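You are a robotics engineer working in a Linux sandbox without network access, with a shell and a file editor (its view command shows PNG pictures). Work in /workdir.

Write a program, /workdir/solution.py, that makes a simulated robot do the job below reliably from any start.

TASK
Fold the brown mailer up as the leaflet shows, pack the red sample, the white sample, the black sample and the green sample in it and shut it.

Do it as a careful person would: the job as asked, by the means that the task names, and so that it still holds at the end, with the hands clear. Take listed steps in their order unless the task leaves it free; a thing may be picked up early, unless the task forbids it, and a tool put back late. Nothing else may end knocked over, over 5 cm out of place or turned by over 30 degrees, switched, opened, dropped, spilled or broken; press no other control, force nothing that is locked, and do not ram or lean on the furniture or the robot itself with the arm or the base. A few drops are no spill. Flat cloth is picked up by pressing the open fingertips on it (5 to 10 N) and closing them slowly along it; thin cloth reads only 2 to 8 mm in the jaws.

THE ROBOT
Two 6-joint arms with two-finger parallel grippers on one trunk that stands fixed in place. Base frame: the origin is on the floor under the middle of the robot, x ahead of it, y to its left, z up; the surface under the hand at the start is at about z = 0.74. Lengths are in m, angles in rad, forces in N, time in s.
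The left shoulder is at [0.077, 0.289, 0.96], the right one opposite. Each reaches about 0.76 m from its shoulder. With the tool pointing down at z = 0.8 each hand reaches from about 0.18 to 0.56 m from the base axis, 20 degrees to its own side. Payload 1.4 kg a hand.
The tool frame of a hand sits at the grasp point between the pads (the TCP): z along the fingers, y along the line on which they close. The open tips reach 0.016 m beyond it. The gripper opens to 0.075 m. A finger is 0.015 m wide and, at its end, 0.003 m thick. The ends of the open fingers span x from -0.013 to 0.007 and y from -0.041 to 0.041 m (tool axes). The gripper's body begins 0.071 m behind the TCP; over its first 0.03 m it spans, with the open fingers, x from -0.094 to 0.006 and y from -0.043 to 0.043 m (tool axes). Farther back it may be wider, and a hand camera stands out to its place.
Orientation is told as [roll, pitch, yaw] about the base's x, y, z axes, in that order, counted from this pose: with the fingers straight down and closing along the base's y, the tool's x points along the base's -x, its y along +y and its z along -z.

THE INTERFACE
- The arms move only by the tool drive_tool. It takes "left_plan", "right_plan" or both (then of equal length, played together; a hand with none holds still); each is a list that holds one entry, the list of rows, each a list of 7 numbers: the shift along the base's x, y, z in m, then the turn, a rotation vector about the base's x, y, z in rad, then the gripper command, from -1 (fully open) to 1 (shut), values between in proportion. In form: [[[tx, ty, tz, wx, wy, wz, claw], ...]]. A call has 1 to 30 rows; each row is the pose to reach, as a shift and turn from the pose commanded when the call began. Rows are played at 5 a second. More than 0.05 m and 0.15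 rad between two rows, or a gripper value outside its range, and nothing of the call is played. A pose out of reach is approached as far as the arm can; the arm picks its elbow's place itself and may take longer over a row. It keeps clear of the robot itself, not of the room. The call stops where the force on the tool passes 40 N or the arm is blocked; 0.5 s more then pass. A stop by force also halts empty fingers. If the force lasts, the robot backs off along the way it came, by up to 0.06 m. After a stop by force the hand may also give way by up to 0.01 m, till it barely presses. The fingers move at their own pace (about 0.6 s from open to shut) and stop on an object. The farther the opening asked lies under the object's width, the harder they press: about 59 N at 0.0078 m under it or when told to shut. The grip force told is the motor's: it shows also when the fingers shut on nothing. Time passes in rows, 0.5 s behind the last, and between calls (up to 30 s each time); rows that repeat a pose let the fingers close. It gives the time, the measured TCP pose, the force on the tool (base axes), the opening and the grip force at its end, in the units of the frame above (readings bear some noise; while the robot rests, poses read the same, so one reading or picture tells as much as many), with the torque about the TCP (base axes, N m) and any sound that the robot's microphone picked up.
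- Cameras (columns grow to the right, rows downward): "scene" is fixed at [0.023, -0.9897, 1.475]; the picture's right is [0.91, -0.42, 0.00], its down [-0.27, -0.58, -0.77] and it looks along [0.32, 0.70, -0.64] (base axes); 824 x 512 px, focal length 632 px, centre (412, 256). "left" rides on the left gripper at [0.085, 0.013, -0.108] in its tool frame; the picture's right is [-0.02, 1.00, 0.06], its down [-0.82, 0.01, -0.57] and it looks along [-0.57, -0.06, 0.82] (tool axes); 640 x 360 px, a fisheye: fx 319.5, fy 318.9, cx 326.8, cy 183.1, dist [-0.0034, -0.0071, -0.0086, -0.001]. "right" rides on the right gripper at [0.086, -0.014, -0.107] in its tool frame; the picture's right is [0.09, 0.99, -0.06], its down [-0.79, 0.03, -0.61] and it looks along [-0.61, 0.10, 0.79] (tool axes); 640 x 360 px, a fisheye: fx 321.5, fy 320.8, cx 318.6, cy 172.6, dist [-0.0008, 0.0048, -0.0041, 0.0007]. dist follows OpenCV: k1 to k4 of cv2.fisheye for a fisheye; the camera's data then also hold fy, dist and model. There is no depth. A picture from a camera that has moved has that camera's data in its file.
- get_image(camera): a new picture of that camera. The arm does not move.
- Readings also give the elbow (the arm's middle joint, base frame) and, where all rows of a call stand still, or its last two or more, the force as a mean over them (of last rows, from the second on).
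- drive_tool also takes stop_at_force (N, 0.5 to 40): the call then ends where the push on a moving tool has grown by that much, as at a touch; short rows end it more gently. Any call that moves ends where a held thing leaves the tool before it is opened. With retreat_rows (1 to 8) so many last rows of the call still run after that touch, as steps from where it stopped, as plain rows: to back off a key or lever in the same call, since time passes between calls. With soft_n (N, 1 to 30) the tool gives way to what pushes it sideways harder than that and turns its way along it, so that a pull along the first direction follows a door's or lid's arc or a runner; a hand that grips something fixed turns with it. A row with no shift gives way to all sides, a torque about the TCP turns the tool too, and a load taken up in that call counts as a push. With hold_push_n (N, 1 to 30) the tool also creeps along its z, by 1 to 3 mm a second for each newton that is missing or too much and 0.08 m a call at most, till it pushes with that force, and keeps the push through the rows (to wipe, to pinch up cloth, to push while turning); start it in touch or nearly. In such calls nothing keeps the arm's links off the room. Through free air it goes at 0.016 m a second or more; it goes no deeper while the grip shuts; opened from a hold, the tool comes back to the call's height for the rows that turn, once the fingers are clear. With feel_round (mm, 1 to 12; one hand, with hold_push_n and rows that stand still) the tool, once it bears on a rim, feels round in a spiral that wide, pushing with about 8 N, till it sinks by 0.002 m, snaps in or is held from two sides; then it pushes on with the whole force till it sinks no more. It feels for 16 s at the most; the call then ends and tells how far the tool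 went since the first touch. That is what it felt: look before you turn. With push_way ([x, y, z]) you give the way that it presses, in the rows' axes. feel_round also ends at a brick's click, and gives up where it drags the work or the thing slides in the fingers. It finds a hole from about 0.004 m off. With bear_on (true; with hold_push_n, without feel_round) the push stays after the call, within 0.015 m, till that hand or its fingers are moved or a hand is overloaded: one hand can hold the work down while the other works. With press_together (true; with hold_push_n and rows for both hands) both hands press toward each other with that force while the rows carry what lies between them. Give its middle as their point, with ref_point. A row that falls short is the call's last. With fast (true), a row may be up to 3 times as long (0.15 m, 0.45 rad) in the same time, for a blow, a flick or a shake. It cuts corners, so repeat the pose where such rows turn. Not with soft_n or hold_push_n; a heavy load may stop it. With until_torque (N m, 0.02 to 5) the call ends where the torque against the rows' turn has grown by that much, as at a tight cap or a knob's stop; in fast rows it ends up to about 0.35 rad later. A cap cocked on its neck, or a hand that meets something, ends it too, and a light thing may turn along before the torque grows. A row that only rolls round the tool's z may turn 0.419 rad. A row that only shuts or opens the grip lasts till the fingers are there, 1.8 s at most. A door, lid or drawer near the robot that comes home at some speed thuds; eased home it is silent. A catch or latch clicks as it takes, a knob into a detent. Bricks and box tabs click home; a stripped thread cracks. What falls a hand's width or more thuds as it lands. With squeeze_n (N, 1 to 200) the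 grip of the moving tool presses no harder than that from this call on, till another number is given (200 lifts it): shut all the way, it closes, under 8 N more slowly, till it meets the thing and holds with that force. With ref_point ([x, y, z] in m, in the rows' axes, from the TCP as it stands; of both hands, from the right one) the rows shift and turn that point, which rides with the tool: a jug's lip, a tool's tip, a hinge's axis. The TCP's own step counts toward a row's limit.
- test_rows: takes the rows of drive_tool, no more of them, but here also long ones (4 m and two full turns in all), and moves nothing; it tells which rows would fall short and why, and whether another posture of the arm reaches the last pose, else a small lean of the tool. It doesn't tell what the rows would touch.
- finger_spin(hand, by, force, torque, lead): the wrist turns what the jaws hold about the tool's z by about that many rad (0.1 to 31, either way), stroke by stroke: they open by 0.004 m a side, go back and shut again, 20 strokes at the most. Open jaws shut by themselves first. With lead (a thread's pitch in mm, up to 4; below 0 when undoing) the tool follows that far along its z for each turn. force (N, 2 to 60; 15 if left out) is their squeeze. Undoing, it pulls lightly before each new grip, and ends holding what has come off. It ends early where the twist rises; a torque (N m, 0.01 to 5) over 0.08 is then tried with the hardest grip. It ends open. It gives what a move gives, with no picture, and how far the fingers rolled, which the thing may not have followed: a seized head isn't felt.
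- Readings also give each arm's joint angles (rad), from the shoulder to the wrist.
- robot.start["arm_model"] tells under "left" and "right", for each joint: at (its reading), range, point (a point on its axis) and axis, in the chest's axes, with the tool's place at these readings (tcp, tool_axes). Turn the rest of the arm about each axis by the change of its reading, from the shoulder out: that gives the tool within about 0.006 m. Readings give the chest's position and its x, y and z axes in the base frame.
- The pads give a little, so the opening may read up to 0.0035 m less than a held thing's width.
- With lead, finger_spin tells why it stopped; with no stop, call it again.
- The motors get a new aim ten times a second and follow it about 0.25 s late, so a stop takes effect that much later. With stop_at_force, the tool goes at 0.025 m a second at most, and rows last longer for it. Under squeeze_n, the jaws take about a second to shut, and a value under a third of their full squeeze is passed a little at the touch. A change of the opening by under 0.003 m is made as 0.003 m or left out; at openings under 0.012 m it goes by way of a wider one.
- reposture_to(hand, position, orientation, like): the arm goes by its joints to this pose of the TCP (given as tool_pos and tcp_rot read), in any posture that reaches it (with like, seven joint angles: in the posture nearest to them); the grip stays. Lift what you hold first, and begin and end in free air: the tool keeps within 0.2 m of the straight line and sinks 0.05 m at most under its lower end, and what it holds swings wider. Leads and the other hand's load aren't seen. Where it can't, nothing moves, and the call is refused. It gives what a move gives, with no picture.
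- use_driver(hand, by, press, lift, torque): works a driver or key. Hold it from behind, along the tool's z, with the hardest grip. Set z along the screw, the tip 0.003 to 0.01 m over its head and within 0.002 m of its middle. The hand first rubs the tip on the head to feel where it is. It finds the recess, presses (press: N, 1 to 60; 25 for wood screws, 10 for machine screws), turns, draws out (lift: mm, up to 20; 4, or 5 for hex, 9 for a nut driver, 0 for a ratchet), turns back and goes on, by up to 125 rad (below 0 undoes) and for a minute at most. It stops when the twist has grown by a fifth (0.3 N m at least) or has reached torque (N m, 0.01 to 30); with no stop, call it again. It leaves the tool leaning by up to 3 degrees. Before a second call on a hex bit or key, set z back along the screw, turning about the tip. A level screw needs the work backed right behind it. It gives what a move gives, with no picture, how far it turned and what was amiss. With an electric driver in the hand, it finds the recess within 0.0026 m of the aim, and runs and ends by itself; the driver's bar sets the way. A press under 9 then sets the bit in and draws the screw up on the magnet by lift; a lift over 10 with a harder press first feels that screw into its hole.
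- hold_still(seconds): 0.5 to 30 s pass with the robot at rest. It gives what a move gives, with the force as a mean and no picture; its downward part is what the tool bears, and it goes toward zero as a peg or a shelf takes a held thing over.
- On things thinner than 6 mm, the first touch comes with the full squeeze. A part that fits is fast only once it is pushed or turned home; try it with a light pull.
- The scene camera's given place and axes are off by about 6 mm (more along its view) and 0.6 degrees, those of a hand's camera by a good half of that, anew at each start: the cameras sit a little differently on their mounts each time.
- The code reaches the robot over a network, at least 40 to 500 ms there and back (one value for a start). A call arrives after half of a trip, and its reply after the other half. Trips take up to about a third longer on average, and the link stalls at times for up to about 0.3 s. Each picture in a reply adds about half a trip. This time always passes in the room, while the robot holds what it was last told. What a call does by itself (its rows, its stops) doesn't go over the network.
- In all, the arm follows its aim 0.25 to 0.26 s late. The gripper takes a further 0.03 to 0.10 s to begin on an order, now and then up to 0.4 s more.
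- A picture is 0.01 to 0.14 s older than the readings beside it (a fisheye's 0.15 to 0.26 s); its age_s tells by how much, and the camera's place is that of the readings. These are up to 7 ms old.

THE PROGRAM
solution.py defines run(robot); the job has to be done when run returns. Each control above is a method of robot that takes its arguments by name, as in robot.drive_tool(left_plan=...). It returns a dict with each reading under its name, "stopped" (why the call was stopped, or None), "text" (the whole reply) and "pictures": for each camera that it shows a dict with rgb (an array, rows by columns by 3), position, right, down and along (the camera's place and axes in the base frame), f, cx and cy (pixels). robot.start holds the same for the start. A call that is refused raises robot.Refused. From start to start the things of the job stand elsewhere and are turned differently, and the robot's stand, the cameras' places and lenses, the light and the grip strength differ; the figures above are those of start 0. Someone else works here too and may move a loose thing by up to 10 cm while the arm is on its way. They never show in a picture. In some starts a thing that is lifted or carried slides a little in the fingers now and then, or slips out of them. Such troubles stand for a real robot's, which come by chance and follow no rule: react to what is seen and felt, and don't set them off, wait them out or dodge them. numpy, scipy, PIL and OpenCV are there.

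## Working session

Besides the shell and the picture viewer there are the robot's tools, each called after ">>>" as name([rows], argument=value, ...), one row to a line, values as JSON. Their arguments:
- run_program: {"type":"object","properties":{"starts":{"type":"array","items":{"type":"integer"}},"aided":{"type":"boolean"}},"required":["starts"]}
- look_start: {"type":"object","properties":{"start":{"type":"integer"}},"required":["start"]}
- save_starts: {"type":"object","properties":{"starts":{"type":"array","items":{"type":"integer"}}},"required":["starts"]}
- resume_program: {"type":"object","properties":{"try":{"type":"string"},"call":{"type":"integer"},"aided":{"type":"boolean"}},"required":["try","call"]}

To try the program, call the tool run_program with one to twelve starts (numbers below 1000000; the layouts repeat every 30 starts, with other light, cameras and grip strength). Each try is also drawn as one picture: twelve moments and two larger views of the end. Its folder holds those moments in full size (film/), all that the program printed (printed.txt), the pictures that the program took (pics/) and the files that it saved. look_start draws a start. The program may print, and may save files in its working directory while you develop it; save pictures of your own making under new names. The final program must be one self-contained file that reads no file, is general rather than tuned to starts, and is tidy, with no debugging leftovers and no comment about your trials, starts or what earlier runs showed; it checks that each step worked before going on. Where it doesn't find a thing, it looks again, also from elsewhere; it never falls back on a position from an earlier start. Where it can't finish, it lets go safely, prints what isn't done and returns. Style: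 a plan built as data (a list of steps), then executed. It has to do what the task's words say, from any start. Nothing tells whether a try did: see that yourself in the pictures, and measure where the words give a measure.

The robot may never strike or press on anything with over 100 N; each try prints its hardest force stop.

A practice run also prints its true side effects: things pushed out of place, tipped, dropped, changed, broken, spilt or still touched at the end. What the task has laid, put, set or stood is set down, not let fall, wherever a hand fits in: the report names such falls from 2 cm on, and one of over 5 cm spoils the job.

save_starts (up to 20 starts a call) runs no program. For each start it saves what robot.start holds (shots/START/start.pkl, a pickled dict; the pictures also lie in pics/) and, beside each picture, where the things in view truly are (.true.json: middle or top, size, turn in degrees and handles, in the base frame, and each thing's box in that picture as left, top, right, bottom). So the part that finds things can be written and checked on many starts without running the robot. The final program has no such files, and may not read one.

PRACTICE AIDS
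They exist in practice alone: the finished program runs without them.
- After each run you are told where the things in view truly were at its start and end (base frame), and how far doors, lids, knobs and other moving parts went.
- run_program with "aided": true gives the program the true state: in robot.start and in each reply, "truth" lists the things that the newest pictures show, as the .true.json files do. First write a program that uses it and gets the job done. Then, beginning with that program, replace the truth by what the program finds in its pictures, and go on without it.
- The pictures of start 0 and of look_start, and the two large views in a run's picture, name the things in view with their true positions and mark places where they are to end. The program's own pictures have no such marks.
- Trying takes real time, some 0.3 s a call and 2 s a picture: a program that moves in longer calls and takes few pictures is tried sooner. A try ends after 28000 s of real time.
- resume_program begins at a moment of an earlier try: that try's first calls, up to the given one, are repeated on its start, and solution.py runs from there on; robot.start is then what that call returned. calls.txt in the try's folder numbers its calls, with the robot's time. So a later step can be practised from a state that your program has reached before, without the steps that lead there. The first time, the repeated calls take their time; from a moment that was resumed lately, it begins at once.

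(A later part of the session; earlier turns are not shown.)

>>> run_program(starts=[193,194,195,196,197,198,199,200,201,202,203,204])

```text
start 193: the program ran to its end; ended at 785 s after 337 calls; force stops 0; side effects: none; picture: runs/112_start193/film.png
truly, at the start (base frame, m): brown mailer middle [0.447, -0.005, 0.736], turned -65.0 degrees; red sample middle [0.551, 0.313, 0.744], turned -170.0 degrees; brown mailer inside top [0.451, -0.003, 0.738], turned -65.0 degrees; white sample middle [0.372, 0.326, 0.744], turned 93.0 degrees; black sample middle [0.528, -0.313, 0.744], turned 147.0 degrees; green sample middle [0.433, -0.364, 0.744], turned 55.0 degrees; brown mailer left inner wall middle [0.363, 0.181, 0.736], turned to 0.0 degrees (shut 90.0, open 0.0); brown mailer left wall top middle [0.377, 0.15, 0.736], turned to 0.0 degrees (shut 90.0, open 0.0); brown mailer left outer wall middle [0.391, 0.118, 0.736], turned to 0.0 degrees (shut 90.0, open 0.0); brown mailer front wall middle [0.361, -0.044, 0.736], turned to 0.0 degrees (shut 90.0, open 0.0); brown mailer right front ear middle [0.415, -0.161, 0.736], turned to -0.0 degrees (shut 90.0, open 0.0); brown mailer left front ear middle [0.308, 0.073, 0.736], turned to -0.0 degrees (shut 90.0, open 0.0); brown mailer left back ear middle [0.48, 0.152, 0.736], turned to 0.0 degrees (shut 90.0, open 0.0); brown mailer right outer wall middle [0.503, -0.127, 0.736], turned to 0.0 degrees (shut 90.0, open 0.0); brown mailer right wall top middle [0.518, -0.159, 0.736], turned to 0.0 degrees (shut 90.0, open 0.0); brown mailer left lid wing middle [0.573, 0.18, 0.736], turned to 0.0 degrees (shut 90.0, open 0.0)
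truly, at the end (base frame, m): brown mailer left wall top middle [0.385, 0.099, 0.8], turned to 88.9 degrees (shut 90.0, open 0.0); brown mailer right wall top middle [0.387, -0.101, 0.8], turned to 89.6 degrees (shut 90.0, open 0.0); brown mailer right lid wing middle [0.386, -0.092, 0.774], turned to 92.1 degrees (shut 90.0, open 0.0); brown mailer left lid wing middle [0.385, 0.09, 0.774], turned to 92.3 degrees (shut 90.0, open 0.0); brown mailer right outer wall middle [0.387, -0.104, 0.768], turned to 89.6 degrees (shut 90.0, open 0.0); brown mailer left outer wall middle [0.385, 0.103, 0.768], turned to 89.6 degrees (shut 90.0, open 0.0); brown mailer right inner wall middle [0.387, -0.097, 0.769], turned to 89.7 degrees (shut 90.0, open 0.0); brown mailer left inner wall middle [0.385, 0.095, 0.769], turned to 90.5 degrees (shut 90.0, open 0.0); brown mailer lid middle [0.386, -0.001, 0.797], turned to 90.9 degrees (shut 90.0, open 0.0); brown mailer front wall middle [0.322, -0.001, 0.768], turned to 89.2 degrees (shut 90.0, open 0.0); brown mailer tuck flap middle [0.325, -0.001, 0.767], turned to 88.7 degrees (shut 90.0, open 0.0); brown mailer back wall middle [0.449, -0.001, 0.768], turned to 91.2 degrees (shut 90.0, open 0.0); white spirit bottle middle [0.354, 0.516, 0.858], turned 0.0 degrees
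truly, parts that move: brown mailer left inner wall turns from 90 (shut) to 0 (open) degrees: 0 at the start, 0 to 110.6 on the way, 90.5 at the end; brown mailer left wall top turns from 90 (shut) to 0 (open) degrees: 0 at the start, 0 to 97.7 on the way, 88.9 at the end; brown mailer left outer wall turns from 90 (shut) to 0 (open) degrees: 0 at the start, 0 to 90.4 on the way, 89.6 at the end; brown mailer front wall turns from 90 (shut) to 0 (open) degrees: 0 at the start, 0 to 90.1 on the way, 89.2 at the end; brown mailer right front ear turns from 90 (shut) to 0 (open) degrees: -0 at the start, -0 to 90.4 on the way, 89.6 at the end; brown mailer left front ear turns from 90 (shut) to 0 (open) degrees: -0 at the start, -0 to 98.3 on the way, 89.6 at the end; brown mailer left back ear turns from 90 (shut) to 0 (open) degrees: 0 at the start, 0 to 96.8 on the way, 89.6 at the end; brown mailer right outer wall turns from 90 (shut) to 0 (open) degrees: 0 at the start, 0 to 90.2 on the way, 89.6 at the end
The mailer is folded, packed and shut.

start 194: the program ran to its end; ended at 860 s after 399 calls; force stops 0; side effects: none; picture: runs/112_start194/film.png
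truly, at the start (base frame, m): brown mailer middle [0.29, 0.071, 0.739], turned -95.0 degrees; red sample middle [0.384, 0.421, 0.746], turned -54.0 degrees; brown mailer inside top [0.294, 0.071, 0.74], turned -95.0 degrees; white sample middle [0.257, -0.21, 0.746], turned -96.0 degrees; black sample middle [0.365, -0.186, 0.746], turned -16.0 degrees; green sample middle [0.433, 0.299, 0.746], turned -67.0 degrees; brown mailer right outer wall middle [0.277, -0.063, 0.739], turned to 0.0 degrees (shut 90.0, open 0.0); brown mailer right wall top middle [0.274, -0.098, 0.739], turned to 0.0 degrees (shut 90.0, open 0.0); brown mailer right front ear middle [0.184, -0.048, 0.739], turned to -0.0 degrees (shut 90.0, open 0.0); brown mailer right inner wall middle [0.271, -0.132, 0.739], turned to 0.0 degrees (shut 90.0, open 0.0); brown mailer right back ear middle [0.372, -0.066, 0.739], turned to 0.0 degrees (shut 90.0, open 0.0); brown mailer left wall top middle [0.305, 0.24, 0.739], turned to 0.0 degrees (shut 90.0, open 0.0); brown mailer left outer wall middle [0.302, 0.206, 0.739], turned to 0.0 degrees (shut 90.0, open 0.0); brown mailer left inner wall middle [0.308, 0.275, 0.739], turned to 0.0 degrees (shut 90.0, open 0.0); brown mailer front wall middle [0.195, 0.08, 0.739], turned to 0.0 degrees (shut 90.0, open 0.0); brown mailer back wall middle [0.385, 0.062, 0.739], turned to -0.0 degrees (shut 90.0, open 0.0)
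truly, at the end (base frame, m): brown mailer left wall top middle [0.378, 0.114, 0.802], turned to 88.9 degrees (shut 90.0, open 0.0); brown mailer right wall top middle [0.371, -0.087, 0.802], turned to 88.5 degrees (shut 90.0, open 0.0); brown mailer left lid wing middle [0.378, 0.105, 0.776], turned to 91.9 degrees (shut 90.0, open 0.0); brown mailer right lid wing middle [0.372, -0.078, 0.776], turned to 91.6 degrees (shut 90.0, open 0.0); brown mailer left outer wall middle [0.379, 0.117, 0.771], turned to 89.6 degrees (shut 90.0, open 0.0); brown mailer left inner wall middle [0.378, 0.11, 0.771], turned to 90.5 degrees (shut 90.0, open 0.0); brown mailer right outer wall middle [0.371, -0.09, 0.771], turned to 89.6 degrees (shut 90.0, open 0.0); brown mailer right inner wall middle [0.371, -0.083, 0.771], turned to 90.9 degrees (shut 90.0, open 0.0); brown mailer lid middle [0.375, 0.013, 0.8], turned to 91.0 degrees (shut 90.0, open 0.0); brown mailer front wall middle [0.31, 0.016, 0.77], turned to 89.2 degrees (shut 90.0, open 0.0); brown mailer tuck flap middle [0.313, 0.016, 0.769], turned to 88.6 degrees (shut 90.0, open 0.0); brown mailer back wall middle [0.438, 0.011, 0.771], turned to 91.1 degrees (shut 90.0, open 0.0); leaflet middle [0.591, -0.38, 0.87], turned -96.0 degrees
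truly, parts that move: brown mailer right outer wall turns from 90 (shut) to 0 (open) degrees: 0 at the start, 0 to 90.3 on the way, 89.6 at the end; brown mailer right wall top turns from 90 (shut) to 0 (open) degrees: 0 at the start, -0.1 to 97.8 on the way, 88.5 at the end; brown mailer right front ear turns from 90 (shut) to 0 (open) degrees: -0 at the start, -0 to 90.7 on the way, 89.6 at the end; brown mailer right inner wall turns from 90 (shut) to 0 (open) degrees: 0 at the start, 0 to 110.3 on the way, 90.9 at the end; brown mailer right back ear turns from 90 (shut) to 0 (open) degrees: 0 at the start, 0 to 90.5 on the way, 89.6 at the end; brown mailer left wall top turns from 90 (shut) to 0 (open) degrees: 0 at the start, 0 to 97.8 on the way, 88.9 at the end; brown mailer left outer wall turns from 90 (shut) to 0 (open) degrees: 0 at the start, 0 to 90.4 on the way, 89.6 at the end; brown mailer left inner wall turns from 90 (shut) to 0 (open) degrees: 0 at the start, 0 to 109.2 on the way, 90.5 at the end
pack the red sample: the red sample is not where it was seen
The mailer is folded, packed and shut.

start 195: the program ran to its end; ended at 841 s after 378 calls; force stops 0; side effects: none; picture: runs/112_start195/film.png
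truly, at the start (base frame, m): brown mailer middle [0.282, -0.006, 0.75], turned -98.0 degrees; red sample middle [0.395, -0.234, 0.757], turned 172.0 degrees; brown mailer inside top [0.286, -0.006, 0.751], turned -98.0 degrees; white sample middle [0.403, -0.384, 0.757], turned -145.0 degrees; black sample middle [0.498, 0.257, 0.757], turned -149.0 degrees; green sample middle [0.252, 0.331, 0.757], turned 80.0 degrees; brown mailer left wall top middle [0.305, 0.163, 0.75], turned to 0.0 degrees (shut 90.0, open 0.0); brown mailer left outer wall middle [0.301, 0.128, 0.75], turned to 0.0 degrees (shut 90.0, open 0.0); brown mailer left inner wall middle [0.31, 0.197, 0.75], turned to 0.0 degrees (shut 90.0, open 0.0); brown mailer left back ear middle [0.393, 0.109, 0.75], turned to 0.0 degrees (shut 90.0, open 0.0); brown mailer left front ear middle [0.206, 0.134, 0.75], turned to -0.0 degrees (shut 90.0, open 0.0); brown mailer right wall top middle [0.26, -0.174, 0.75], turned to 0.0 degrees (shut 90.0, open 0.0); brown mailer right outer wall middle [0.264, -0.139, 0.75], turned to 0.0 degrees (shut 90.0, open 0.0); brown mailer right inner wall middle [0.255, -0.208, 0.75], turned to 0.0 degrees (shut 90.0, open 0.0); brown mailer right back ear middle [0.358, -0.146, 0.75], turned to 0.0 degrees (shut 90.0, open 0.0); brown mailer front wall middle [0.188, 0.007, 0.75], turned to 0.0 degrees (shut 90.0, open 0.0)
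truly, at the end (base frame, m): brown mailer right wall top middle [0.37, -0.117, 0.813], turned to 88.8 degrees (shut 90.0, open 0.0); brown mailer left wall top middle [0.374, 0.084, 0.813], turned to 90.1 degrees (shut 90.0, open 0.0); brown mailer right lid wing middle [0.37, -0.108, 0.787], turned to 91.9 degrees (shut 90.0, open 0.0); brown mailer left lid wing middle [0.374, 0.074, 0.787], turned to 92.2 degrees (shut 90.0, open 0.0); brown mailer right outer wall middle [0.37, -0.12, 0.781], turned to 89.6 degrees (shut 90.0, open 0.0); brown mailer right inner wall middle [0.37, -0.113, 0.782], turned to 90.5 degrees (shut 90.0, open 0.0); brown mailer left outer wall middle [0.374, 0.087, 0.781], turned to 89.6 degrees (shut 90.0, open 0.0); brown mailer left inner wall middle [0.374, 0.08, 0.782], turned to 89.2 degrees (shut 90.0, open 0.0); brown mailer lid middle [0.372, -0.017, 0.81], turned to 90.9 degrees (shut 90.0, open 0.0); brown mailer front wall middle [0.308, -0.015, 0.781], turned to 89.2 degrees (shut 90.0, open 0.0); brown mailer tuck flap middle [0.311, -0.015, 0.78], turned to 88.7 degrees (shut 90.0, open 0.0); brown mailer back wall middle [0.435, -0.018, 0.781], turned to 91.2 degrees (shut 90.0, open 0.0); leaflet middle [0.593, -0.423, 0.881], turned -92.0 degrees; glue bottle middle [0.274, 0.528, 0.836], turned 30.0 degrees
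truly, parts that move: brown mailer left wall top turns from 90 (shut) to 0 (open) degrees: 0 at the start, 0 to 97.8 on the way, 90.1 at the end; brown mailer left outer wall turns from 90 (shut) to 0 (open) degrees: 0 at the start, 0 to 90.4 on the way, 89.6 at the end; brown mailer left inner wall turns from 90 (shut) to 0 (open) degrees: 0 at the start, 0 to 107.7 on the way, 89.2 at the end; brown mailer left back ear turns from 90 (shut) to 0 (open) degrees: 0 at the start, 0 to 93.5 on the way, 89.6 at the end; brown mailer left front ear turns from 90 (shut) to 0 (open) degrees: -0 at the start, -0 to 93.2 on the way, 89.6 at the end; brown mailer right wall top turns from 90 (shut) to 0 (open) degrees: 0 at the start, 0 to 97.7 on the way, 88.8 at the end; brown mailer right outer wall turns from 90 (shut) to 0 (open) degrees: 0 at the start, 0 to 90.3 on the way, 89.6 at the end; brown mailer right inner wall turns from 90 (shut) to 0 (open) degrees: 0 at the start, 0 to 109.5 on the way, 90.5 at the end
pack the red sample: the red sample is not where it was seen
The mailer is folded, packed and shut.

start 196: the program ran to its end; ended at 810 s after 377 calls; force stops 0; side effects: none; picture: runs/112_start196/film.png
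truly, at the start (base frame, m): brown mailer middle [0.371, 0.135, 0.747], turned -84.0 degrees; red sample middle [0.418, 0.43, 0.754], turned 26.0 degrees; brown mailer inside top [0.375, 0.135, 0.748], turned -84.0 degrees; white sample middle [0.504, -0.138, 0.754], turned -66.0 degrees; black sample middle [0.584, 0.415, 0.754], turned -100.0 degrees; green sample middle [0.38, -0.239, 0.754], turned 178.0 degrees; brown mailer right front ear middle [0.291, -0.003, 0.747], turned to -0.0 degrees (shut 90.0, open 0.0); brown mailer left outer wall middle [0.357, 0.269, 0.747], turned to 0.0 degrees (shut 90.0, open 0.0); brown mailer left front ear middle [0.264, 0.253, 0.747], turned to -0.0 degrees (shut 90.0, open 0.0); brown mailer left wall top middle [0.353, 0.304, 0.747], turned to 0.0 degrees (shut 90.0, open 0.0); brown mailer front wall middle [0.276, 0.125, 0.747], turned to 0.0 degrees (shut 90.0, open 0.0); brown mailer right outer wall middle [0.385, 0.001, 0.747], turned to 0.0 degrees (shut 90.0, open 0.0); brown mailer right wall top middle [0.389, -0.034, 0.747], turned to 0.0 degrees (shut 90.0, open 0.0); brown mailer left inner wall middle [0.35, 0.338, 0.747], turned to 0.0 degrees (shut 90.0, open 0.0); brown mailer right inner wall middle [0.393, -0.068, 0.747], turned to 0.0 degrees (shut 90.0, open 0.0); brown mailer left back ear middle [0.451, 0.273, 0.747], turned to 0.0 degrees (shut 90.0, open 0.0)
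truly, at the end (base frame, m): brown mailer right wall top middle [0.38, -0.075, 0.81], turned to 87.4 degrees (shut 90.0, open 0.0); brown mailer left wall top middle [0.389, 0.125, 0.81], turned to 89.1 degrees (shut 90.0, open 0.0); brown mailer right lid wing middle [0.38, -0.066, 0.784], turned to 91.4 degrees (shut 90.0, open 0.0); brown mailer left lid wing middle [0.389, 0.116, 0.784], turned to 91.7 degrees (shut 90.0, open 0.0); brown mailer right outer wall middle [0.38, -0.078, 0.779], turned to 89.6 degrees (shut 90.0, open 0.0); brown mailer left outer wall middle [0.39, 0.128, 0.779], turned to 89.6 degrees (shut 90.0, open 0.0); brown mailer right inner wall middle [0.38, -0.071, 0.779], turned to 91.9 degrees (shut 90.0, open 0.0); brown mailer left inner wall middle [0.389, 0.121, 0.779], turned to 90.2 degrees (shut 90.0, open 0.0); brown mailer lid middle [0.385, 0.025, 0.808], turned to 91.0 degrees (shut 90.0, open 0.0); brown mailer front wall middle [0.32, 0.028, 0.778], turned to 89.2 degrees (shut 90.0, open 0.0); brown mailer tuck flap middle [0.323, 0.028, 0.777], turned to 88.6 degrees (shut 90.0, open 0.0); brown mailer back wall middle [0.448, 0.022, 0.779], turned to 91.2 degrees (shut 90.0, open 0.0); glue bottle middle [0.383, -0.425, 0.833], turned -26.0 degrees; white spirit bottle middle [0.546, -0.373, 0.869], turned 167.0 degrees
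truly, parts that move: brown mailer right front ear turns from 90 (shut) to 0 (open) degrees: -0 at the start, -0 to 90.9 on the way, 89.6 at the end; brown mailer left outer wall turns from 90 (shut) to 0 (open) degrees: 0 at the start, 0 to 90.4 on the way, 89.6 at the end; brown mailer left front ear turns from 90 (shut) to 0 (open) degrees: -0 at the start, -0 to 93.3 on the way, 89.6 at the end; brown mailer left wall top turns from 90 (shut) to 0 (open) degrees: 0 at the start, 0 to 98 on the way, 89.1 at the end; brown mailer front wall turns from 90 (shut) to 0 (open) degrees: 0 at the start, 0 to 91.6 on the way, 89.2 at the end; brown mailer right outer wall turns from 90 (shut) to 0 (open) degrees: 0 at the start, 0 to 90.4 on the way, 89.6 at the end; brown mailer right wall top turns from 90 (shut) to 0 (open) degrees: 0 at the start, -0.1 to 97.9 on the way, 87.4 at the end; brown mailer left inner wall turns from 90 (shut) to 0 (open) degrees: 0 at the start, 0 to 104.5 on the way, 90.2 at the end
fold the right back ear: it does not look done
The mailer is folded, packed and shut.

start 197: the program ran to its end; ended at 815 s after 358 calls; force stops 0; side effects: none; picture: runs/112_start197/film.png
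truly, at the start (base frame, m): brown mailer middle [0.441, -0.012, 0.734], turned -63.0 degrees; red sample middle [0.422, 0.407, 0.742], turned 148.0 degrees; brown mailer inside top [0.444, -0.01, 0.736], turned -63.0 degrees; white sample middle [0.416, -0.38, 0.742], turned -139.0 degrees; black sample middle [0.603, -0.262, 0.742], turned 141.0 degrees; green sample middle [0.517, 0.302, 0.742], turned -174.0 degrees; brown mailer left front ear middle [0.298, 0.06, 0.734], turned to -0.0 degrees (shut 90.0, open 0.0); brown mailer left wall top middle [0.363, 0.14, 0.734], turned to 0.0 degrees (shut 90.0, open 0.0); brown mailer front wall middle [0.356, -0.055, 0.734], turned to 0.0 degrees (shut 90.0, open 0.0); brown mailer left outer wall middle [0.379, 0.109, 0.734], turned to 0.0 degrees (shut 90.0, open 0.0); brown mailer left inner wall middle [0.347, 0.17, 0.734], turned to 0.0 degrees (shut 90.0, open 0.0); brown mailer right front ear middle [0.415, -0.169, 0.734], turned to -0.0 degrees (shut 90.0, open 0.0); brown mailer left back ear middle [0.466, 0.146, 0.734], turned to 0.0 degrees (shut 90.0, open 0.0); brown mailer right outer wall middle [0.502, -0.132, 0.734], turned to 0.0 degrees (shut 90.0, open 0.0); brown mailer right wall top middle [0.518, -0.163, 0.734], turned to 0.0 degrees (shut 90.0, open 0.0); brown mailer back wall middle [0.526, 0.032, 0.734], turned to -0.0 degrees (shut 90.0, open 0.0)
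truly, at the end (base frame, m): brown mailer right wall top middle [0.384, -0.098, 0.797], turned to 90.0 degrees (shut 90.0, open 0.0); brown mailer left wall top middle [0.383, 0.102, 0.798], turned to 86.1 degrees (shut 90.0, open 0.0); brown mailer right front ear middle [0.349, -0.098, 0.765], turned to 89.6 degrees (shut 90.0, open 0.0); brown mailer right lid wing middle [0.384, -0.089, 0.772], turned to 92.2 degrees (shut 90.0, open 0.0); brown mailer left lid wing middle [0.383, 0.093, 0.772], turned to 92.1 degrees (shut 90.0, open 0.0); brown mailer right outer wall middle [0.384, -0.102, 0.766], turned to 89.6 degrees (shut 90.0, open 0.0); brown mailer right inner wall middle [0.384, -0.094, 0.766], turned to 89.4 degrees (shut 90.0, open 0.0); brown mailer left outer wall middle [0.383, 0.106, 0.766], turned to 89.6 degrees (shut 90.0, open 0.0); brown mailer left inner wall middle [0.383, 0.098, 0.767], turned to 93.2 degrees (shut 90.0, open 0.0); brown mailer lid middle [0.384, 0.002, 0.795], turned to 90.9 degrees (shut 90.0, open 0.0); brown mailer front wall middle [0.319, 0.002, 0.766], turned to 89.2 degrees (shut 90.0, open 0.0); brown mailer tuck flap middle [0.322, 0.002, 0.765], turned to 88.7 degrees (shut 90.0, open 0.0); brown mailer back wall middle [0.447, 0.002, 0.766], turned to 91.2 degrees (shut 90.0, open 0.0)
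truly, parts that move: brown mailer left front ear turns from 90 (shut) to 0 (open) degrees: -0 at the start, -0 to 93.3 on the way, 89.6 at the end; brown mailer left wall top turns from 90 (shut) to 0 (open) degrees: 0 at the start, 0 to 98.1 on the way, 86.1 at the end; brown mailer front wall turns from 90 (shut) to 0 (open) degrees: 0 at the start, 0 to 92.1 on the way, 89.2 at the end; brown mailer left outer wall turns from 90 (shut) to 0 (open) degrees: 0 at the start, 0 to 90 on the way, 89.6 at the end; brown mailer left inner wall turns from 90 (shut) to 0 (open) degrees: 0 at the start, 0 to 106.2 on the way, 93.2 at the end; brown mailer right front ear turns from 90 (shut) to 0 (open) degrees: -0 at the start, -0 to 91 on the way, 89.6 at the end; brown mailer left back ear turns from 90 (shut) to 0 (open) degrees: 0 at the start, 0 to 92.8 on the way, 89.6 at the end; brown mailer right outer wall turns from 90 (shut) to 0 (open) degrees: 0 at the start, 0 to 90.3 on the way, 89.6 at the end
pack the red sample: the red sample is not in the fingers
The mailer is folded, packed and shut.

start 198: the program ran to its end; ended at 784 s after 363 calls; force stops 0; side effects: none; picture: runs/112_start198/film.png
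truly, at the start (base frame, m): brown mailer middle [0.39, -0.097, 0.732], turned -93.0 degrees; red sample middle [0.475, 0.283, 0.739], turned 169.0 degrees; brown mailer inside top [0.394, -0.097, 0.733], turned -93.0 degrees; white sample middle [0.335, 0.281, 0.739], turned 132.0 degrees; black sample middle [0.475, -0.36, 0.739], turned 141.0 degrees; green sample middle [0.384, -0.38, 0.739], turned -158.0 degrees; brown mailer right wall top middle [0.382, -0.267, 0.732], turned to 0.0 degrees (shut 90.0, open 0.0); brown mailer right outer wall middle [0.384, -0.232, 0.732], turned to 0.0 degrees (shut 90.0, open 0.0); brown mailer right inner wall middle [0.381, -0.301, 0.732], turned to 0.0 degrees (shut 90.0, open 0.0); brown mailer right front ear middle [0.29, -0.221, 0.732], turned to -0.0 degrees (shut 90.0, open 0.0); brown mailer left front ear middle [0.302, 0.036, 0.732], turned to -0.0 degrees (shut 90.0, open 0.0); brown mailer right back ear middle [0.478, -0.23, 0.732], turned to 0.0 degrees (shut 90.0, open 0.0); brown mailer front wall middle [0.295, -0.092, 0.732], turned to 0.0 degrees (shut 90.0, open 0.0); brown mailer left outer wall middle [0.397, 0.038, 0.732], turned to 0.0 degrees (shut 90.0, open 0.0); brown mailer left wall top middle [0.398, 0.073, 0.732], turned to 0.0 degrees (shut 90.0, open 0.0); brown mailer left inner wall middle [0.4, 0.107, 0.732], turned to 0.0 degrees (shut 90.0, open 0.0)
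truly, at the end (base frame, m): brown mailer right wall top middle [0.385, -0.103, 0.795], turned to 88.8 degrees (shut 90.0, open 0.0); brown mailer left wall top middle [0.385, 0.097, 0.795], turned to 89.7 degrees (shut 90.0, open 0.0); brown mailer right lid wing middle [0.385, -0.095, 0.769], turned to 91.5 degrees (shut 90.0, open 0.0); brown mailer left lid wing middle [0.385, 0.088, 0.769], turned to 91.4 degrees (shut 90.0, open 0.0); brown mailer right outer wall middle [0.385, -0.107, 0.764], turned to 89.6 degrees (shut 90.0, open 0.0); brown mailer right inner wall middle [0.385, -0.1, 0.764], turned to 90.6 degrees (shut 90.0, open 0.0); brown mailer left outer wall middle [0.385, 0.1, 0.764], turned to 89.6 degrees (shut 90.0, open 0.0); brown mailer left inner wall middle [0.385, 0.093, 0.764], turned to 89.6 degrees (shut 90.0, open 0.0); brown mailer lid middle [0.385, -0.003, 0.793], turned to 90.9 degrees (shut 90.0, open 0.0); brown mailer front wall middle [0.321, -0.003, 0.763], turned to 89.2 degrees (shut 90.0, open 0.0); brown mailer tuck flap middle [0.324, -0.003, 0.762], turned to 88.7 degrees (shut 90.0, open 0.0); brown mailer back wall middle [0.448, -0.003, 0.764], turned to 91.2 degrees (shut 90.0, open 0.0); glue bottle middle [0.375, 0.443, 0.818], turned -132.0 degrees; white spirit bottle middle [0.678, 0.359, 0.854], turned -37.0 degrees
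truly, parts that move: brown mailer right wall top turns from 90 (shut) to 0 (open) degrees: 0 at the start, 0 to 90.1 on the way, 88.8 at the end; brown mailer right outer wall turns from 90 (shut) to 0 (open) degrees: 0 at the start, 0 to 90.3 on the way, 89.6 at the end; brown mailer right inner wall turns from 90 (shut) to 0 (open) degrees: 0 at the start, 0 to 110.4 on the way, 90.6 at the end; brown mailer right front ear turns from 90 (shut) to 0 (open) degrees: -0 at the start, -0 to 91.2 on the way, 89.6 at the end; brown mailer left front ear turns from 90 (shut) to 0 (open) degrees: -0 at the start, -0 to 96.2 on the way, 89.6 at the end; brown mailer right back ear turns from 90 (shut) to 0 (open) degrees: 0 at the start, 0 to 91.2 on the way, 89.6 at the end; brown mailer front wall turns from 90 (shut) to 0 (open) degrees: 0 at the start, 0 to 91.9 on the way, 89.2 at the end; brown mailer left outer wall turns from 90 (shut) to 0 (open) degrees: 0 at the start, 0 to 90.2 on the way, 89.6 at the end
The mailer is folded, packed and shut.

start 199: the program ran to its end; ended at 788 s after 396 calls; force stops 0; side effects: none; picture: runs/112_start199/film.png
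truly, at the start (base frame, m): brown mailer middle [0.429, -0.001, 0.748], turned 113.0 degrees; red sample middle [0.403, -0.381, 0.755], turned 12.0 degrees; brown mailer inside top [0.425, -0.003, 0.749], turned 113.0 degrees; white sample middle [0.63, 0.14, 0.755], turned 139.0 degrees; black sample middle [0.37, 0.282, 0.755], turned 146.0 degrees; green sample middle [0.347, -0.462, 0.755], turned 26.0 degrees; brown mailer right back ear middle [0.291, 0.079, 0.748], turned to 0.0 degrees (shut 90.0, open 0.0); brown mailer left lid wing middle [0.299, -0.183, 0.748], turned to 0.0 degrees (shut 90.0, open 0.0); brown mailer right outer wall middle [0.375, 0.123, 0.748], turned to 0.0 degrees (shut 90.0, open 0.0); brown mailer right wall top middle [0.361, 0.155, 0.748], turned to 0.0 degrees (shut 90.0, open 0.0); brown mailer left back ear middle [0.393, -0.157, 0.748], turned to 0.0 degrees (shut 90.0, open 0.0); brown mailer right inner wall middle [0.348, 0.186, 0.748], turned to 0.0 degrees (shut 90.0, open 0.0); brown mailer right lid wing middle [0.208, 0.029, 0.748], turned to 0.0 degrees (shut 90.0, open 0.0); brown mailer back wall middle [0.341, -0.039, 0.748], turned to -0.0 degrees (shut 90.0, open 0.0); brown mailer right front ear middle [0.464, 0.154, 0.748], turned to -0.0 degrees (shut 90.0, open 0.0); brown mailer lid middle [0.255, -0.076, 0.748], turned to -0.0 degrees (shut 90.0, open 0.0)
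truly, at the end (base frame, m): brown mailer right wall top middle [0.381, -0.103, 0.811], turned to 84.5 degrees (shut 90.0, open 0.0); brown mailer left wall top middle [0.379, 0.098, 0.811], turned to 90.4 degrees (shut 90.0, open 0.0); brown mailer left front ear middle [0.343, 0.097, 0.778], turned to 89.6 degrees (shut 90.0, open 0.0); brown mailer left lid wing middle [0.379, 0.089, 0.785], turned to 91.5 degrees (shut 90.0, open 0.0); brown mailer right lid wing middle [0.381, -0.094, 0.785], turned to 91.2 degrees (shut 90.0, open 0.0); brown mailer left outer wall middle [0.379, 0.101, 0.78], turned to 89.6 degrees (shut 90.0, open 0.0); brown mailer right outer wall middle [0.381, -0.106, 0.78], turned to 89.6 degrees (shut 90.0, open 0.0); brown mailer right inner wall middle [0.381, -0.099, 0.78], turned to 94.8 degrees (shut 90.0, open 0.0); brown mailer left inner wall middle [0.379, 0.094, 0.78], turned to 89.0 degrees (shut 90.0, open 0.0); brown mailer lid middle [0.38, -0.003, 0.808], turned to 90.9 degrees (shut 90.0, open 0.0); brown mailer front wall middle [0.315, -0.003, 0.779], turned to 89.2 degrees (shut 90.0, open 0.0); brown mailer tuck flap middle [0.318, -0.003, 0.778], turned to 88.7 degrees (shut 90.0, open 0.0); brown mailer back wall middle [0.443, -0.002, 0.779], turned to 91.2 degrees (shut 90.0, open 0.0)
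truly, parts that move: brown mailer right back ear turns from 90 (shut) to 0 (open) degrees: 0 at the start, 0 to 90.7 on the way, 89.6 at the end; brown mailer left lid wing turns from 90 (shut) to 0 (open) degrees: 0 at the start, 0 to 172 on the way, 91.5 at the end; brown mailer right outer wall turns from 90 (shut) to 0 (open) degrees: 0 at the start, 0 to 90.3 on the way, 89.6 at the end; brown mailer right wall top turns from 90 (shut) to 0 (open) degrees: 0 at the start, 0 to 87.3 on the way, 84.5 at the end; brown mailer left back ear turns from 90 (shut) to 0 (open) degrees: 0 at the start, 0 to 95.2 on the way, 89.6 at the end; brown mailer right inner wall turns from 90 (shut) to 0 (open) degrees: 0 at the start, 0 to 112.4 on the way, 94.8 at the end; brown mailer right lid wing turns from 90 (shut) to 0 (open) degrees: 0 at the start, 0 to 172 on the way, 91.2 at the end; brown mailer back wall turns from 90 (shut) to 0 (open) degrees: -0 at the start, -0 to 91.2 on the way, 91.2 at the end
pack the green sample: the green sample is not where it was seen
The mailer is folded, packed and shut.

start 200: the program ran to its end; ended at 729 s after 355 calls; force stops 0; side effects: none; picture: runs/112_start200/film.png
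truly, at the start (base frame, m): brown mailer middle [0.36, -0.091, 0.732], turned -94.0 degrees; red sample middle [0.654, 0.041, 0.739], turned 7.0 degrees; brown mailer inside top [0.364, -0.091, 0.733], turned -94.0 degrees; white sample middle [0.482, -0.351, 0.739], turned -74.0 degrees; black sample middle [0.443, -0.503, 0.739], turned 165.0 degrees; green sample middle [0.548, 0.253, 0.739], turned -143.0 degrees; white spirit bottle middle [0.371, -0.669, 0.853], turned -7.0 degrees; brown mailer right inner wall middle [0.347, -0.295, 0.732], turned to 0.0 degrees (shut 90.0, open 0.0); brown mailer right wall top middle [0.349, -0.261, 0.732], turned to 0.0 degrees (shut 90.0, open 0.0); brown mailer right front ear middle [0.258, -0.214, 0.732], turned to -0.0 degrees (shut 90.0, open 0.0); brown mailer right outer wall middle [0.352, -0.226, 0.732], turned to 0.0 degrees (shut 90.0, open 0.0); brown mailer left inner wall middle [0.373, 0.113, 0.732], turned to 0.0 degrees (shut 90.0, open 0.0); brown mailer left wall top middle [0.371, 0.078, 0.732], turned to 0.0 degrees (shut 90.0, open 0.0); brown mailer right back ear middle [0.446, -0.225, 0.732], turned to 0.0 degrees (shut 90.0, open 0.0)
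truly, at the end (base frame, m): brown mailer left wall top middle [0.382, 0.09, 0.795], turned to 89.9 degrees (shut 90.0, open 0.0); brown mailer right wall top middle [0.383, -0.11, 0.795], turned to 90.7 degrees (shut 90.0, open 0.0); brown mailer left lid wing middle [0.382, 0.082, 0.769], turned to 91.5 degrees (shut 90.0, open 0.0); brown mailer right lid wing middle [0.383, -0.101, 0.769], turned to 91.4 degrees (shut 90.0, open 0.0); brown mailer left outer wall middle [0.382, 0.094, 0.763], turned to 89.6 degrees (shut 90.0, open 0.0); brown mailer right outer wall middle [0.383, -0.113, 0.763], turned to 89.6 degrees (shut 90.0, open 0.0); brown mailer left inner wall middle [0.382, 0.087, 0.764], turned to 89.5 degrees (shut 90.0, open 0.0); brown mailer right inner wall middle [0.383, -0.106, 0.764], turned to 88.7 degrees (shut 90.0, open 0.0); brown mailer lid middle [0.383, -0.01, 0.792], turned to 90.9 degrees (shut 90.0, open 0.0); brown mailer front wall middle [0.318, -0.01, 0.763], turned to 89.2 degrees (shut 90.0, open 0.0); brown mailer tuck flap middle [0.321, -0.01, 0.762], turned to 88.7 degrees (shut 90.0, open 0.0); brown mailer back wall middle [0.446, -0.009, 0.763], turned to 91.2 degrees (shut 90.0, open 0.0)
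truly, parts that move: brown mailer right inner wall turns from 90 (shut) to 0 (open) degrees: 0 at the start, 0 to 106.8 on the way, 88.7 at the end; brown mailer right wall top turns from 90 (shut) to 0 (open) degrees: 0 at the start, 0 to 97.9 on the way, 90.7 at the end; brown mailer right front ear turns from 90 (shut) to 0 (open) degrees: -0 at the start, -0 to 91 on the way, 89.6 at the end; brown mailer right outer wall turns from 90 (shut) to 0 (open) degrees: 0 at the start, 0 to 90.3 on the way, 89.6 at the end; brown mailer left inner wall turns from 90 (shut) to 0 (open) degrees: 0 at the start, 0 to 109.6 on the way, 89.5 at the end; brown mailer left wall top turns from 90 (shut) to 0 (open) degrees: 0 at the start, -0.1 to 98 on the way, 89.9 at the end; brown mailer right back ear turns from 90 (shut) to 0 (open) degrees: 0 at the start, 0 to 90.8 on the way, 89.6 at the end; brown mailer front wall turns from 90 (shut) to 0 (open) degrees: 0 at the start, 0 to 91.6 on the way, 89.2 at the end
pack the black sample: the black sample is not in the fingers
The mailer is folded, packed and shut.

start 201: the program ran to its end; ended at 783 s after 381 calls; force stops 0; side effects: none; picture: runs/112_start201/film.png
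truly, at the start (base frame, m): brown mailer middle [0.388, 0.019, 0.742], turned -107.0 degrees; red sample middle [0.429, 0.331, 0.749], turned -162.0 degrees; brown mailer inside top [0.392, 0.017, 0.743], turned -107.0 degrees; white sample middle [0.278, -0.354, 0.749], turned -44.0 degrees; black sample middle [0.31, -0.26, 0.749], turned 48.0 degrees; green sample middle [0.304, 0.377, 0.749], turned 18.0 degrees; brown mailer right wall top middle [0.338, -0.144, 0.742], turned to 0.0 degrees (shut 90.0, open 0.0); brown mailer right outer wall middle [0.348, -0.11, 0.742], turned to 0.0 degrees (shut 90.0, open 0.0); brown mailer right inner wall middle [0.327, -0.176, 0.742], turned to 0.0 degrees (shut 90.0, open 0.0); brown mailer right front ear middle [0.26, -0.076, 0.742], turned to -0.0 degrees (shut 90.0, open 0.0); brown mailer left front ear middle [0.337, 0.169, 0.742], turned to -0.0 degrees (shut 90.0, open 0.0); brown mailer right back ear middle [0.44, -0.132, 0.742], turned to 0.0 degrees (shut 90.0, open 0.0); brown mailer front wall middle [0.297, 0.047, 0.742], turned to 0.0 degrees (shut 90.0, open 0.0); brown mailer left outer wall middle [0.429, 0.147, 0.742], turned to 0.0 degrees (shut 90.0, open 0.0); brown mailer left wall top middle [0.439, 0.181, 0.742], turned to 0.0 degrees (shut 90.0, open 0.0); brown mailer left inner wall middle [0.449, 0.213, 0.742], turned to 0.0 degrees (shut 90.0, open 0.0)
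truly, at the end (base frame, m): brown mailer left wall top middle [0.38, 0.113, 0.805], turned to 88.9 degrees (shut 90.0, open 0.0); brown mailer right wall top middle [0.375, -0.088, 0.805], turned to 89.2 degrees (shut 90.0, open 0.0); brown mailer right lid wing middle [0.375, -0.079, 0.779], turned to 91.3 degrees (shut 90.0, open 0.0); brown mailer left lid wing middle [0.38, 0.104, 0.779], turned to 91.3 degrees (shut 90.0, open 0.0); brown mailer right outer wall middle [0.375, -0.091, 0.774], turned to 89.6 degrees (shut 90.0, open 0.0); brown mailer left outer wall middle [0.38, 0.116, 0.774], turned to 89.6 degrees (shut 90.0, open 0.0); brown mailer right inner wall middle [0.375, -0.084, 0.774], turned to 90.1 degrees (shut 90.0, open 0.0); brown mailer left inner wall middle [0.38, 0.109, 0.774], turned to 90.5 degrees (shut 90.0, open 0.0); brown mailer lid middle [0.378, 0.012, 0.803], turned to 90.9 degrees (shut 90.0, open 0.0); brown mailer front wall middle [0.313, 0.014, 0.773], turned to 89.2 degrees (shut 90.0, open 0.0); brown mailer tuck flap middle [0.316, 0.014, 0.772], turned to 88.7 degrees (shut 90.0, open 0.0); brown mailer back wall middle [0.441, 0.011, 0.774], turned to 91.2 degrees (shut 90.0, open 0.0); leaflet middle [0.59, -0.413, 0.873], turned -76.0 degrees; wood stain tin middle [0.335, 0.553, 0.799], turned -97.0 degrees
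truly, parts that move: brown mailer right wall top turns from 90 (shut) to 0 (open) degrees: 0 at the start, -0.2 to 98.8 on the way, 89.2 at the end; brown mailer right outer wall turns from 90 (shut) to 0 (open) degrees: 0 at the start, 0 to 90.3 on the way, 89.6 at the end; brown mailer right inner wall turns from 90 (shut) to 0 (open) degrees: 0 at the start, 0 to 110.5 on the way, 90.1 at the end; brown mailer right front ear turns from 90 (shut) to 0 (open) degrees: -0 at the start, -0 to 90.9 on the way, 89.6 at the end; brown mailer left front ear turns from 90 (shut) to 0 (open) degrees: -0 at the start, -0 to 91.3 on the way, 89.6 at the end; brown mailer right back ear turns from 90 (shut) to 0 (open) degrees: 0 at the start, 0 to 90.6 on the way, 89.6 at the end; brown mailer front wall turns from 90 (shut) to 0 (open) degrees: 0 at the start, 0 to 92 on the way, 89.2 at the end; brown mailer left outer wall turns from 90 (shut) to 0 (open) degrees: 0 at the start, 0 to 90.4 on the way, 89.6 at the end
The mailer is folded, packed and shut.

start 202: the program ran to its end; ended at 726 s after 341 calls; force stops 0; side effects: none; picture: runs/112_start202/film.png
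truly, at the start (base frame, m): brown mailer middle [0.438, 0.112, 0.741], turned -90.0 degrees; red sample middle [0.373, -0.223, 0.748], turned -97.0 degrees; brown mailer inside top [0.442, 0.112, 0.742], turned -90.0 degrees; white sample middle [0.584, 0.371, 0.748], turned 128.0 degrees; black sample middle [0.458, -0.318, 0.748], turned 105.0 degrees; green sample middle [0.392, 0.497, 0.748], turned 27.0 degrees; brown mailer right front ear middle [0.344, -0.017, 0.741], turned to -0.0 degrees (shut 90.0, open 0.0); brown mailer right inner wall middle [0.439, -0.092, 0.741], turned to 0.0 degrees (shut 90.0, open 0.0); brown mailer right wall top middle [0.439, -0.058, 0.741], turned to 0.0 degrees (shut 90.0, open 0.0); brown mailer right outer wall middle [0.439, -0.023, 0.741], turned to 0.0 degrees (shut 90.0, open 0.0); brown mailer front wall middle [0.343, 0.111, 0.741], turned to 0.0 degrees (shut 90.0, open 0.0); brown mailer right back ear middle [0.533, -0.016, 0.741], turned to 0.0 degrees (shut 90.0, open 0.0); brown mailer left inner wall middle [0.437, 0.316, 0.741], turned to 0.0 degrees (shut 90.0, open 0.0); brown mailer left front ear middle [0.343, 0.24, 0.741], turned to -0.0 degrees (shut 90.0, open 0.0); brown mailer left wall top middle [0.437, 0.282, 0.741], turned to 0.0 degrees (shut 90.0, open 0.0); brown mailer back wall middle [0.534, 0.113, 0.741], turned to -0.0 degrees (shut 90.0, open 0.0)
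truly, at the end (base frame, m): brown mailer right wall top middle [0.383, -0.098, 0.804], turned to 90.7 degrees (shut 90.0, open 0.0); brown mailer left wall top middle [0.383, 0.102, 0.804], turned to 88.5 degrees (shut 90.0, open 0.0); brown mailer right lid wing middle [0.382, -0.089, 0.778], turned to 91.6 degrees (shut 90.0, open 0.0); brown mailer left lid wing middle [0.383, 0.094, 0.778], turned to 91.3 degrees (shut 90.0, open 0.0); brown mailer right outer wall middle [0.383, -0.101, 0.772], turned to 89.6 degrees (shut 90.0, open 0.0); brown mailer right inner wall middle [0.383, -0.094, 0.773], turned to 88.6 degrees (shut 90.0, open 0.0); brown mailer left outer wall middle [0.383, 0.106, 0.772], turned to 89.6 degrees (shut 90.0, open 0.0); brown mailer left inner wall middle [0.383, 0.099, 0.773], turned to 90.8 degrees (shut 90.0, open 0.0); brown mailer lid middle [0.383, 0.002, 0.801], turned to 90.9 degrees (shut 90.0, open 0.0); brown mailer front wall middle [0.319, 0.002, 0.772], turned to 89.2 degrees (shut 90.0, open 0.0); brown mailer tuck flap middle [0.322, 0.002, 0.771], turned to 88.7 degrees (shut 90.0, open 0.0); brown mailer back wall middle [0.446, 0.002, 0.772], turned to 91.2 degrees (shut 90.0, open 0.0)
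truly, parts that move: brown mailer right front ear turns from 90 (shut) to 0 (open) degrees: -0 at the start, -0 to 90.2 on the way, 89.6 at the end; brown mailer right inner wall turns from 90 (shut) to 0 (open) degrees: 0 at the start, 0 to 109.5 on the way, 88.6 at the end; brown mailer right wall top turns from 90 (shut) to 0 (open) degrees: 0 at the start, -0.1 to 97.5 on the way, 90.7 at the end; brown mailer right outer wall turns from 90 (shut) to 0 (open) degrees: 0 at the start, 0 to 90.4 on the way, 89.6 at the end; brown mailer front wall turns from 90 (shut) to 0 (open) degrees: 0 at the start, 0 to 91.5 on the way, 89.2 at the end; brown mailer right back ear turns from 90 (shut) to 0 (open) degrees: 0 at the start, 0 to 91.5 on the way, 89.6 at the end; brown mailer left inner wall turns from 90 (shut) to 0 (open) degrees: 0 at the start, 0 to 108.6 on the way, 90.8 at the end; brown mailer left front ear turns from 90 (shut) to 0 (open) degrees: -0 at the start, -0 to 97.7 on the way, 89.6 at the end
The mailer is folded, packed and shut.

start 203: the program ran to its end; ended at 571 s after 223 calls; force stops 1, the hardest at 40 N; side effects: none; picture: runs/112_start203/film.png
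truly, at the start (base frame, m): brown mailer middle [0.413, -0.149, 0.733], turned -95.0 degrees; red sample middle [0.235, -0.424, 0.74], turned -61.0 degrees; brown mailer inside top [0.417, -0.15, 0.734], turned -95.0 degrees; white sample middle [0.422, 0.15, 0.74], turned -126.0 degrees; black sample middle [0.365, -0.461, 0.74], turned 137.0 degrees; green sample middle [0.397, 0.32, 0.74], turned -171.0 degrees; brown mailer left front ear middle [0.33, -0.014, 0.733], turned to -0.0 degrees (shut 90.0, open 0.0); brown mailer left outer wall middle [0.424, -0.015, 0.733], turned to 0.0 degrees (shut 90.0, open 0.0); brown mailer left wall top middle [0.427, 0.02, 0.733], turned to 0.0 degrees (shut 90.0, open 0.0); brown mailer front wall middle [0.318, -0.142, 0.733], turned to 0.0 degrees (shut 90.0, open 0.0); brown mailer left inner wall middle [0.429, 0.054, 0.733], turned to 0.0 degrees (shut 90.0, open 0.0); brown mailer right front ear middle [0.309, -0.27, 0.733], turned to -0.0 degrees (shut 90.0, open 0.0); brown mailer right outer wall middle [0.403, -0.284, 0.733], turned to 0.0 degrees (shut 90.0, open 0.0); brown mailer right wall top middle [0.4, -0.319, 0.733], turned to 0.0 degrees (shut 90.0, open 0.0); brown mailer right inner wall middle [0.397, -0.353, 0.733], turned to 0.0 degrees (shut 90.0, open 0.0); brown mailer left back ear middle [0.517, -0.029, 0.733], turned to 0.0 degrees (shut 90.0, open 0.0)
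truly, at the end (base frame, m): brown mailer middle [0.336, -0.019, 0.733], turned -95.0 degrees; red sample middle [0.235, -0.424, 0.74], turned -61.0 degrees; brown mailer inside top [0.34, -0.019, 0.734], turned -95.0 degrees; white sample middle [0.415, 0.388, 0.74], turned 155.0 degrees; black sample middle [0.365, -0.461, 0.74], turned 137.0 degrees; green sample middle [0.492, 0.313, 0.74], turned -168.0 degrees; brown mailer right wall top middle [0.325, -0.162, 0.785], turned to 40.8 degrees (shut 90.0, open 0.0); brown mailer right inner wall middle [0.327, -0.135, 0.805], turned to 56.1 degrees (shut 90.0, open 0.0); brown mailer right front ear middle [0.269, -0.116, 0.774], turned to 85.3 degrees (shut 90.0, open 0.0); brown mailer left inner wall middle [0.352, 0.181, 0.748], turned to 7.4 degrees (shut 90.0, open 0.0); brown mailer right outer wall middle [0.327, -0.142, 0.757], turned to 51.0 degrees (shut 90.0, open 0.0); brown mailer left front ear middle [0.285, 0.085, 0.774], turned to 89.7 degrees (shut 90.0, open 0.0); brown mailer left wall top middle [0.35, 0.15, 0.734], turned to 16.2 degrees (shut 90.0, open 0.0); brown mailer right back ear middle [0.394, -0.126, 0.774], turned to 85.3 degrees (shut 90.0, open 0.0); brown mailer left outer wall middle [0.347, 0.115, 0.733], turned to 0.6 degrees (shut 90.0, open 0.0); brown mailer right lid wing middle [0.482, -0.147, 0.821], turned to -0.0 degrees (shut 90.0, open 0.0)
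truly, parts that move: brown mailer left front ear turns from 90 (shut) to 0 (open) degrees: -0 at the start, -0 to 93.8 on the way, 89.7 at the end; brown mailer left outer wall turns from 90 (shut) to 0 (open) degrees: 0 at the start, 0 to 0.6 on the way, 0.6 at the end; brown mailer left wall top turns from 90 (shut) to 0 (open) degrees: 0 at the start, -0.1 to 39.1 on the way, 16.2 at the end; brown mailer front wall turns from 90 (shut) to 0 (open) degrees: 0 at the start, 0 to 92.1 on the way, 53.4 at the end; brown mailer left inner wall turns from 90 (shut) to 0 (open) degrees: 0 at the start, 0 to 23.5 on the way, 7.4 at the end; brown mailer right front ear turns from 90 (shut) to 0 (open) degrees: -0 at the start, -0 to 90.6 on the way, 85.3 at the end; brown mailer right outer wall turns from 90 (shut) to 0 (open) degrees: 0 at the start, 0 to 90.4 on the way, 51 at the end; brown mailer right wall top turns from 90 (shut) to 0 (open) degrees: 0 at the start, 0 to 98 on the way, 40.8 at the end
stand the walls up and lock the right side: stopped in row 4 (right hand): the force on the tool passed its limit at 40 N (the readings are from after the stop); the commanded pose is now the measured one
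stand the walls up and lock the right side: the right side has sprung back half rolled
stand the walls up and lock the right side: the right side has sprung back half rolled
stand the walls up and lock the right side: the right side has sprung back half rolled
stand the walls up and lock the right side: the right side has sprung back half rolled
stand the walls up and lock the right side: the right side has sprung back half rolled
stand the walls up and lock the right side: the right side has sprung back half rolled
stand the walls up and lock the right side: the right side has sprung back half rolled
Not done: stand the walls up and lock the right side; lock the left side; set the box straight for packing; pack the red sample; pack the white sample; pack the black sample; pack the green sample; set the box straight for shutting; fold the wings and the flap; shut the lid

start 204: the program ran to its end; ended at 865 s after 358 calls; force stops 0; side effects: none; picture: runs/112_start204/film.png
truly, at the start (base frame, m): brown mailer middle [0.372, 0.151, 0.738], turned -93.0 degrees; red sample middle [0.58, 0.446, 0.746], turned 89.0 degrees; brown mailer inside top [0.376, 0.15, 0.74], turned -93.0 degrees; white sample middle [0.516, -0.102, 0.746], turned 59.0 degrees; black sample middle [0.414, -0.187, 0.746], turned 12.0 degrees; green sample middle [0.313, 0.452, 0.746], turned 160.0 degrees; brown mailer right front ear middle [0.272, 0.026, 0.738], turned to -0.0 degrees (shut 90.0, open 0.0); brown mailer right wall top middle [0.365, -0.019, 0.738], turned to 0.0 degrees (shut 90.0, open 0.0); brown mailer right inner wall middle [0.363, -0.053, 0.738], turned to 0.0 degrees (shut 90.0, open 0.0); brown mailer right outer wall middle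 [0.366, 0.016, 0.738], turned to 0.0 degrees (shut 90.0, open 0.0); brown mailer left front ear middle [0.284, 0.283, 0.738], turned to -0.0 degrees (shut 90.0, open 0.0); brown mailer left outer wall middle [0.378, 0.285, 0.738], turned to 0.0 degrees (shut 90.0, open 0.0); brown mailer front wall middle [0.277, 0.155, 0.738], turned to 0.0 degrees (shut 90.0, open 0.0); brown mailer left wall top middle [0.38, 0.32, 0.738], turned to 0.0 degrees (shut 90.0, open 0.0); brown mailer right back ear middle [0.461, 0.018, 0.738], turned to 0.0 degrees (shut 90.0, open 0.0); brown mailer left inner wall middle [0.382, 0.355, 0.738], turned to 0.0 degrees (shut 90.0, open 0.0)
truly, at the end (base frame, m): brown mailer left wall top middle [0.386, 0.124, 0.801], turned to 89.2 degrees (shut 90.0, open 0.0); brown mailer right wall top middle [0.386, -0.077, 0.801], turned to 87.8 degrees (shut 90.0, open 0.0); brown mailer left lid wing middle [0.386, 0.115, 0.775], turned to 92.5 degrees (shut 90.0, open 0.0); brown mailer right lid wing middle [0.386, -0.067, 0.775], turned to 92.5 degrees (shut 90.0, open 0.0); brown mailer left outer wall middle [0.386, 0.127, 0.77], turned to 89.6 degrees (shut 90.0, open 0.0); brown mailer right outer wall middle [0.386, -0.08, 0.77], turned to 89.6 degrees (shut 90.0, open 0.0); brown mailer left inner wall middle [0.386, 0.12, 0.77], turned to 90.1 degrees (shut 90.0, open 0.0); brown mailer right inner wall middle [0.386, -0.073, 0.77], turned to 91.5 degrees (shut 90.0, open 0.0); brown mailer lid middle [0.386, 0.024, 0.799], turned to 91.0 degrees (shut 90.0, open 0.0); brown mailer front wall middle [0.322, 0.024, 0.769], turned to 89.2 degrees (shut 90.0, open 0.0); brown mailer tuck flap middle [0.325, 0.024, 0.768], turned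 to 88.6 degrees (shut 90.0, open 0.0); brown mailer back wall middle [0.449, 0.023, 0.77], turned to 91.2 degrees (shut 90.0, open 0.0); wood stain tin middle [0.383, -0.417, 0.796], turned 2.0 degrees; glue bottle middle [0.542, -0.395, 0.824], turned -146.0 degrees
truly, parts that move: brown mailer right front ear turns from 90 (shut) to 0 (open) degrees: -0 at the start, -0 to 90.8 on the way, 89.6 at the end; brown mailer right wall top turns from 90 (shut) to 0 (open) degrees: 0 at the start, -0.1 to 98.5 on the way, 87.8 at the end; brown mailer right inner wall turns from 90 (shut) to 0 (open) degrees: 0 at the start, 0 to 106.2 on the way, 91.5 at the end; brown mailer right outer wall turns from 90 (shut) to 0 (open) degrees: 0 at the start, 0 to 90.4 on the way, 89.6 at the end; brown mailer left front ear turns from 90 (shut) to 0 (open) degrees: -0 at the start, -0 to 92.7 on the way, 89.6 at the end; brown mailer left outer wall turns from 90 (shut) to 0 (open) degrees: 0 at the start, 0 to 90.4 on the way, 89.6 at the end; brown mailer front wall turns from 90 (shut) to 0 (open) degrees: 0 at the start, 0 to 91.3 on the way, 89.2 at the end; brown mailer left wall top turns from 90 (shut) to 0 (open) degrees: 0 at the start, 0 to 98 on the way, 89.2 at the end
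The mailer is folded, packed and shut.
```

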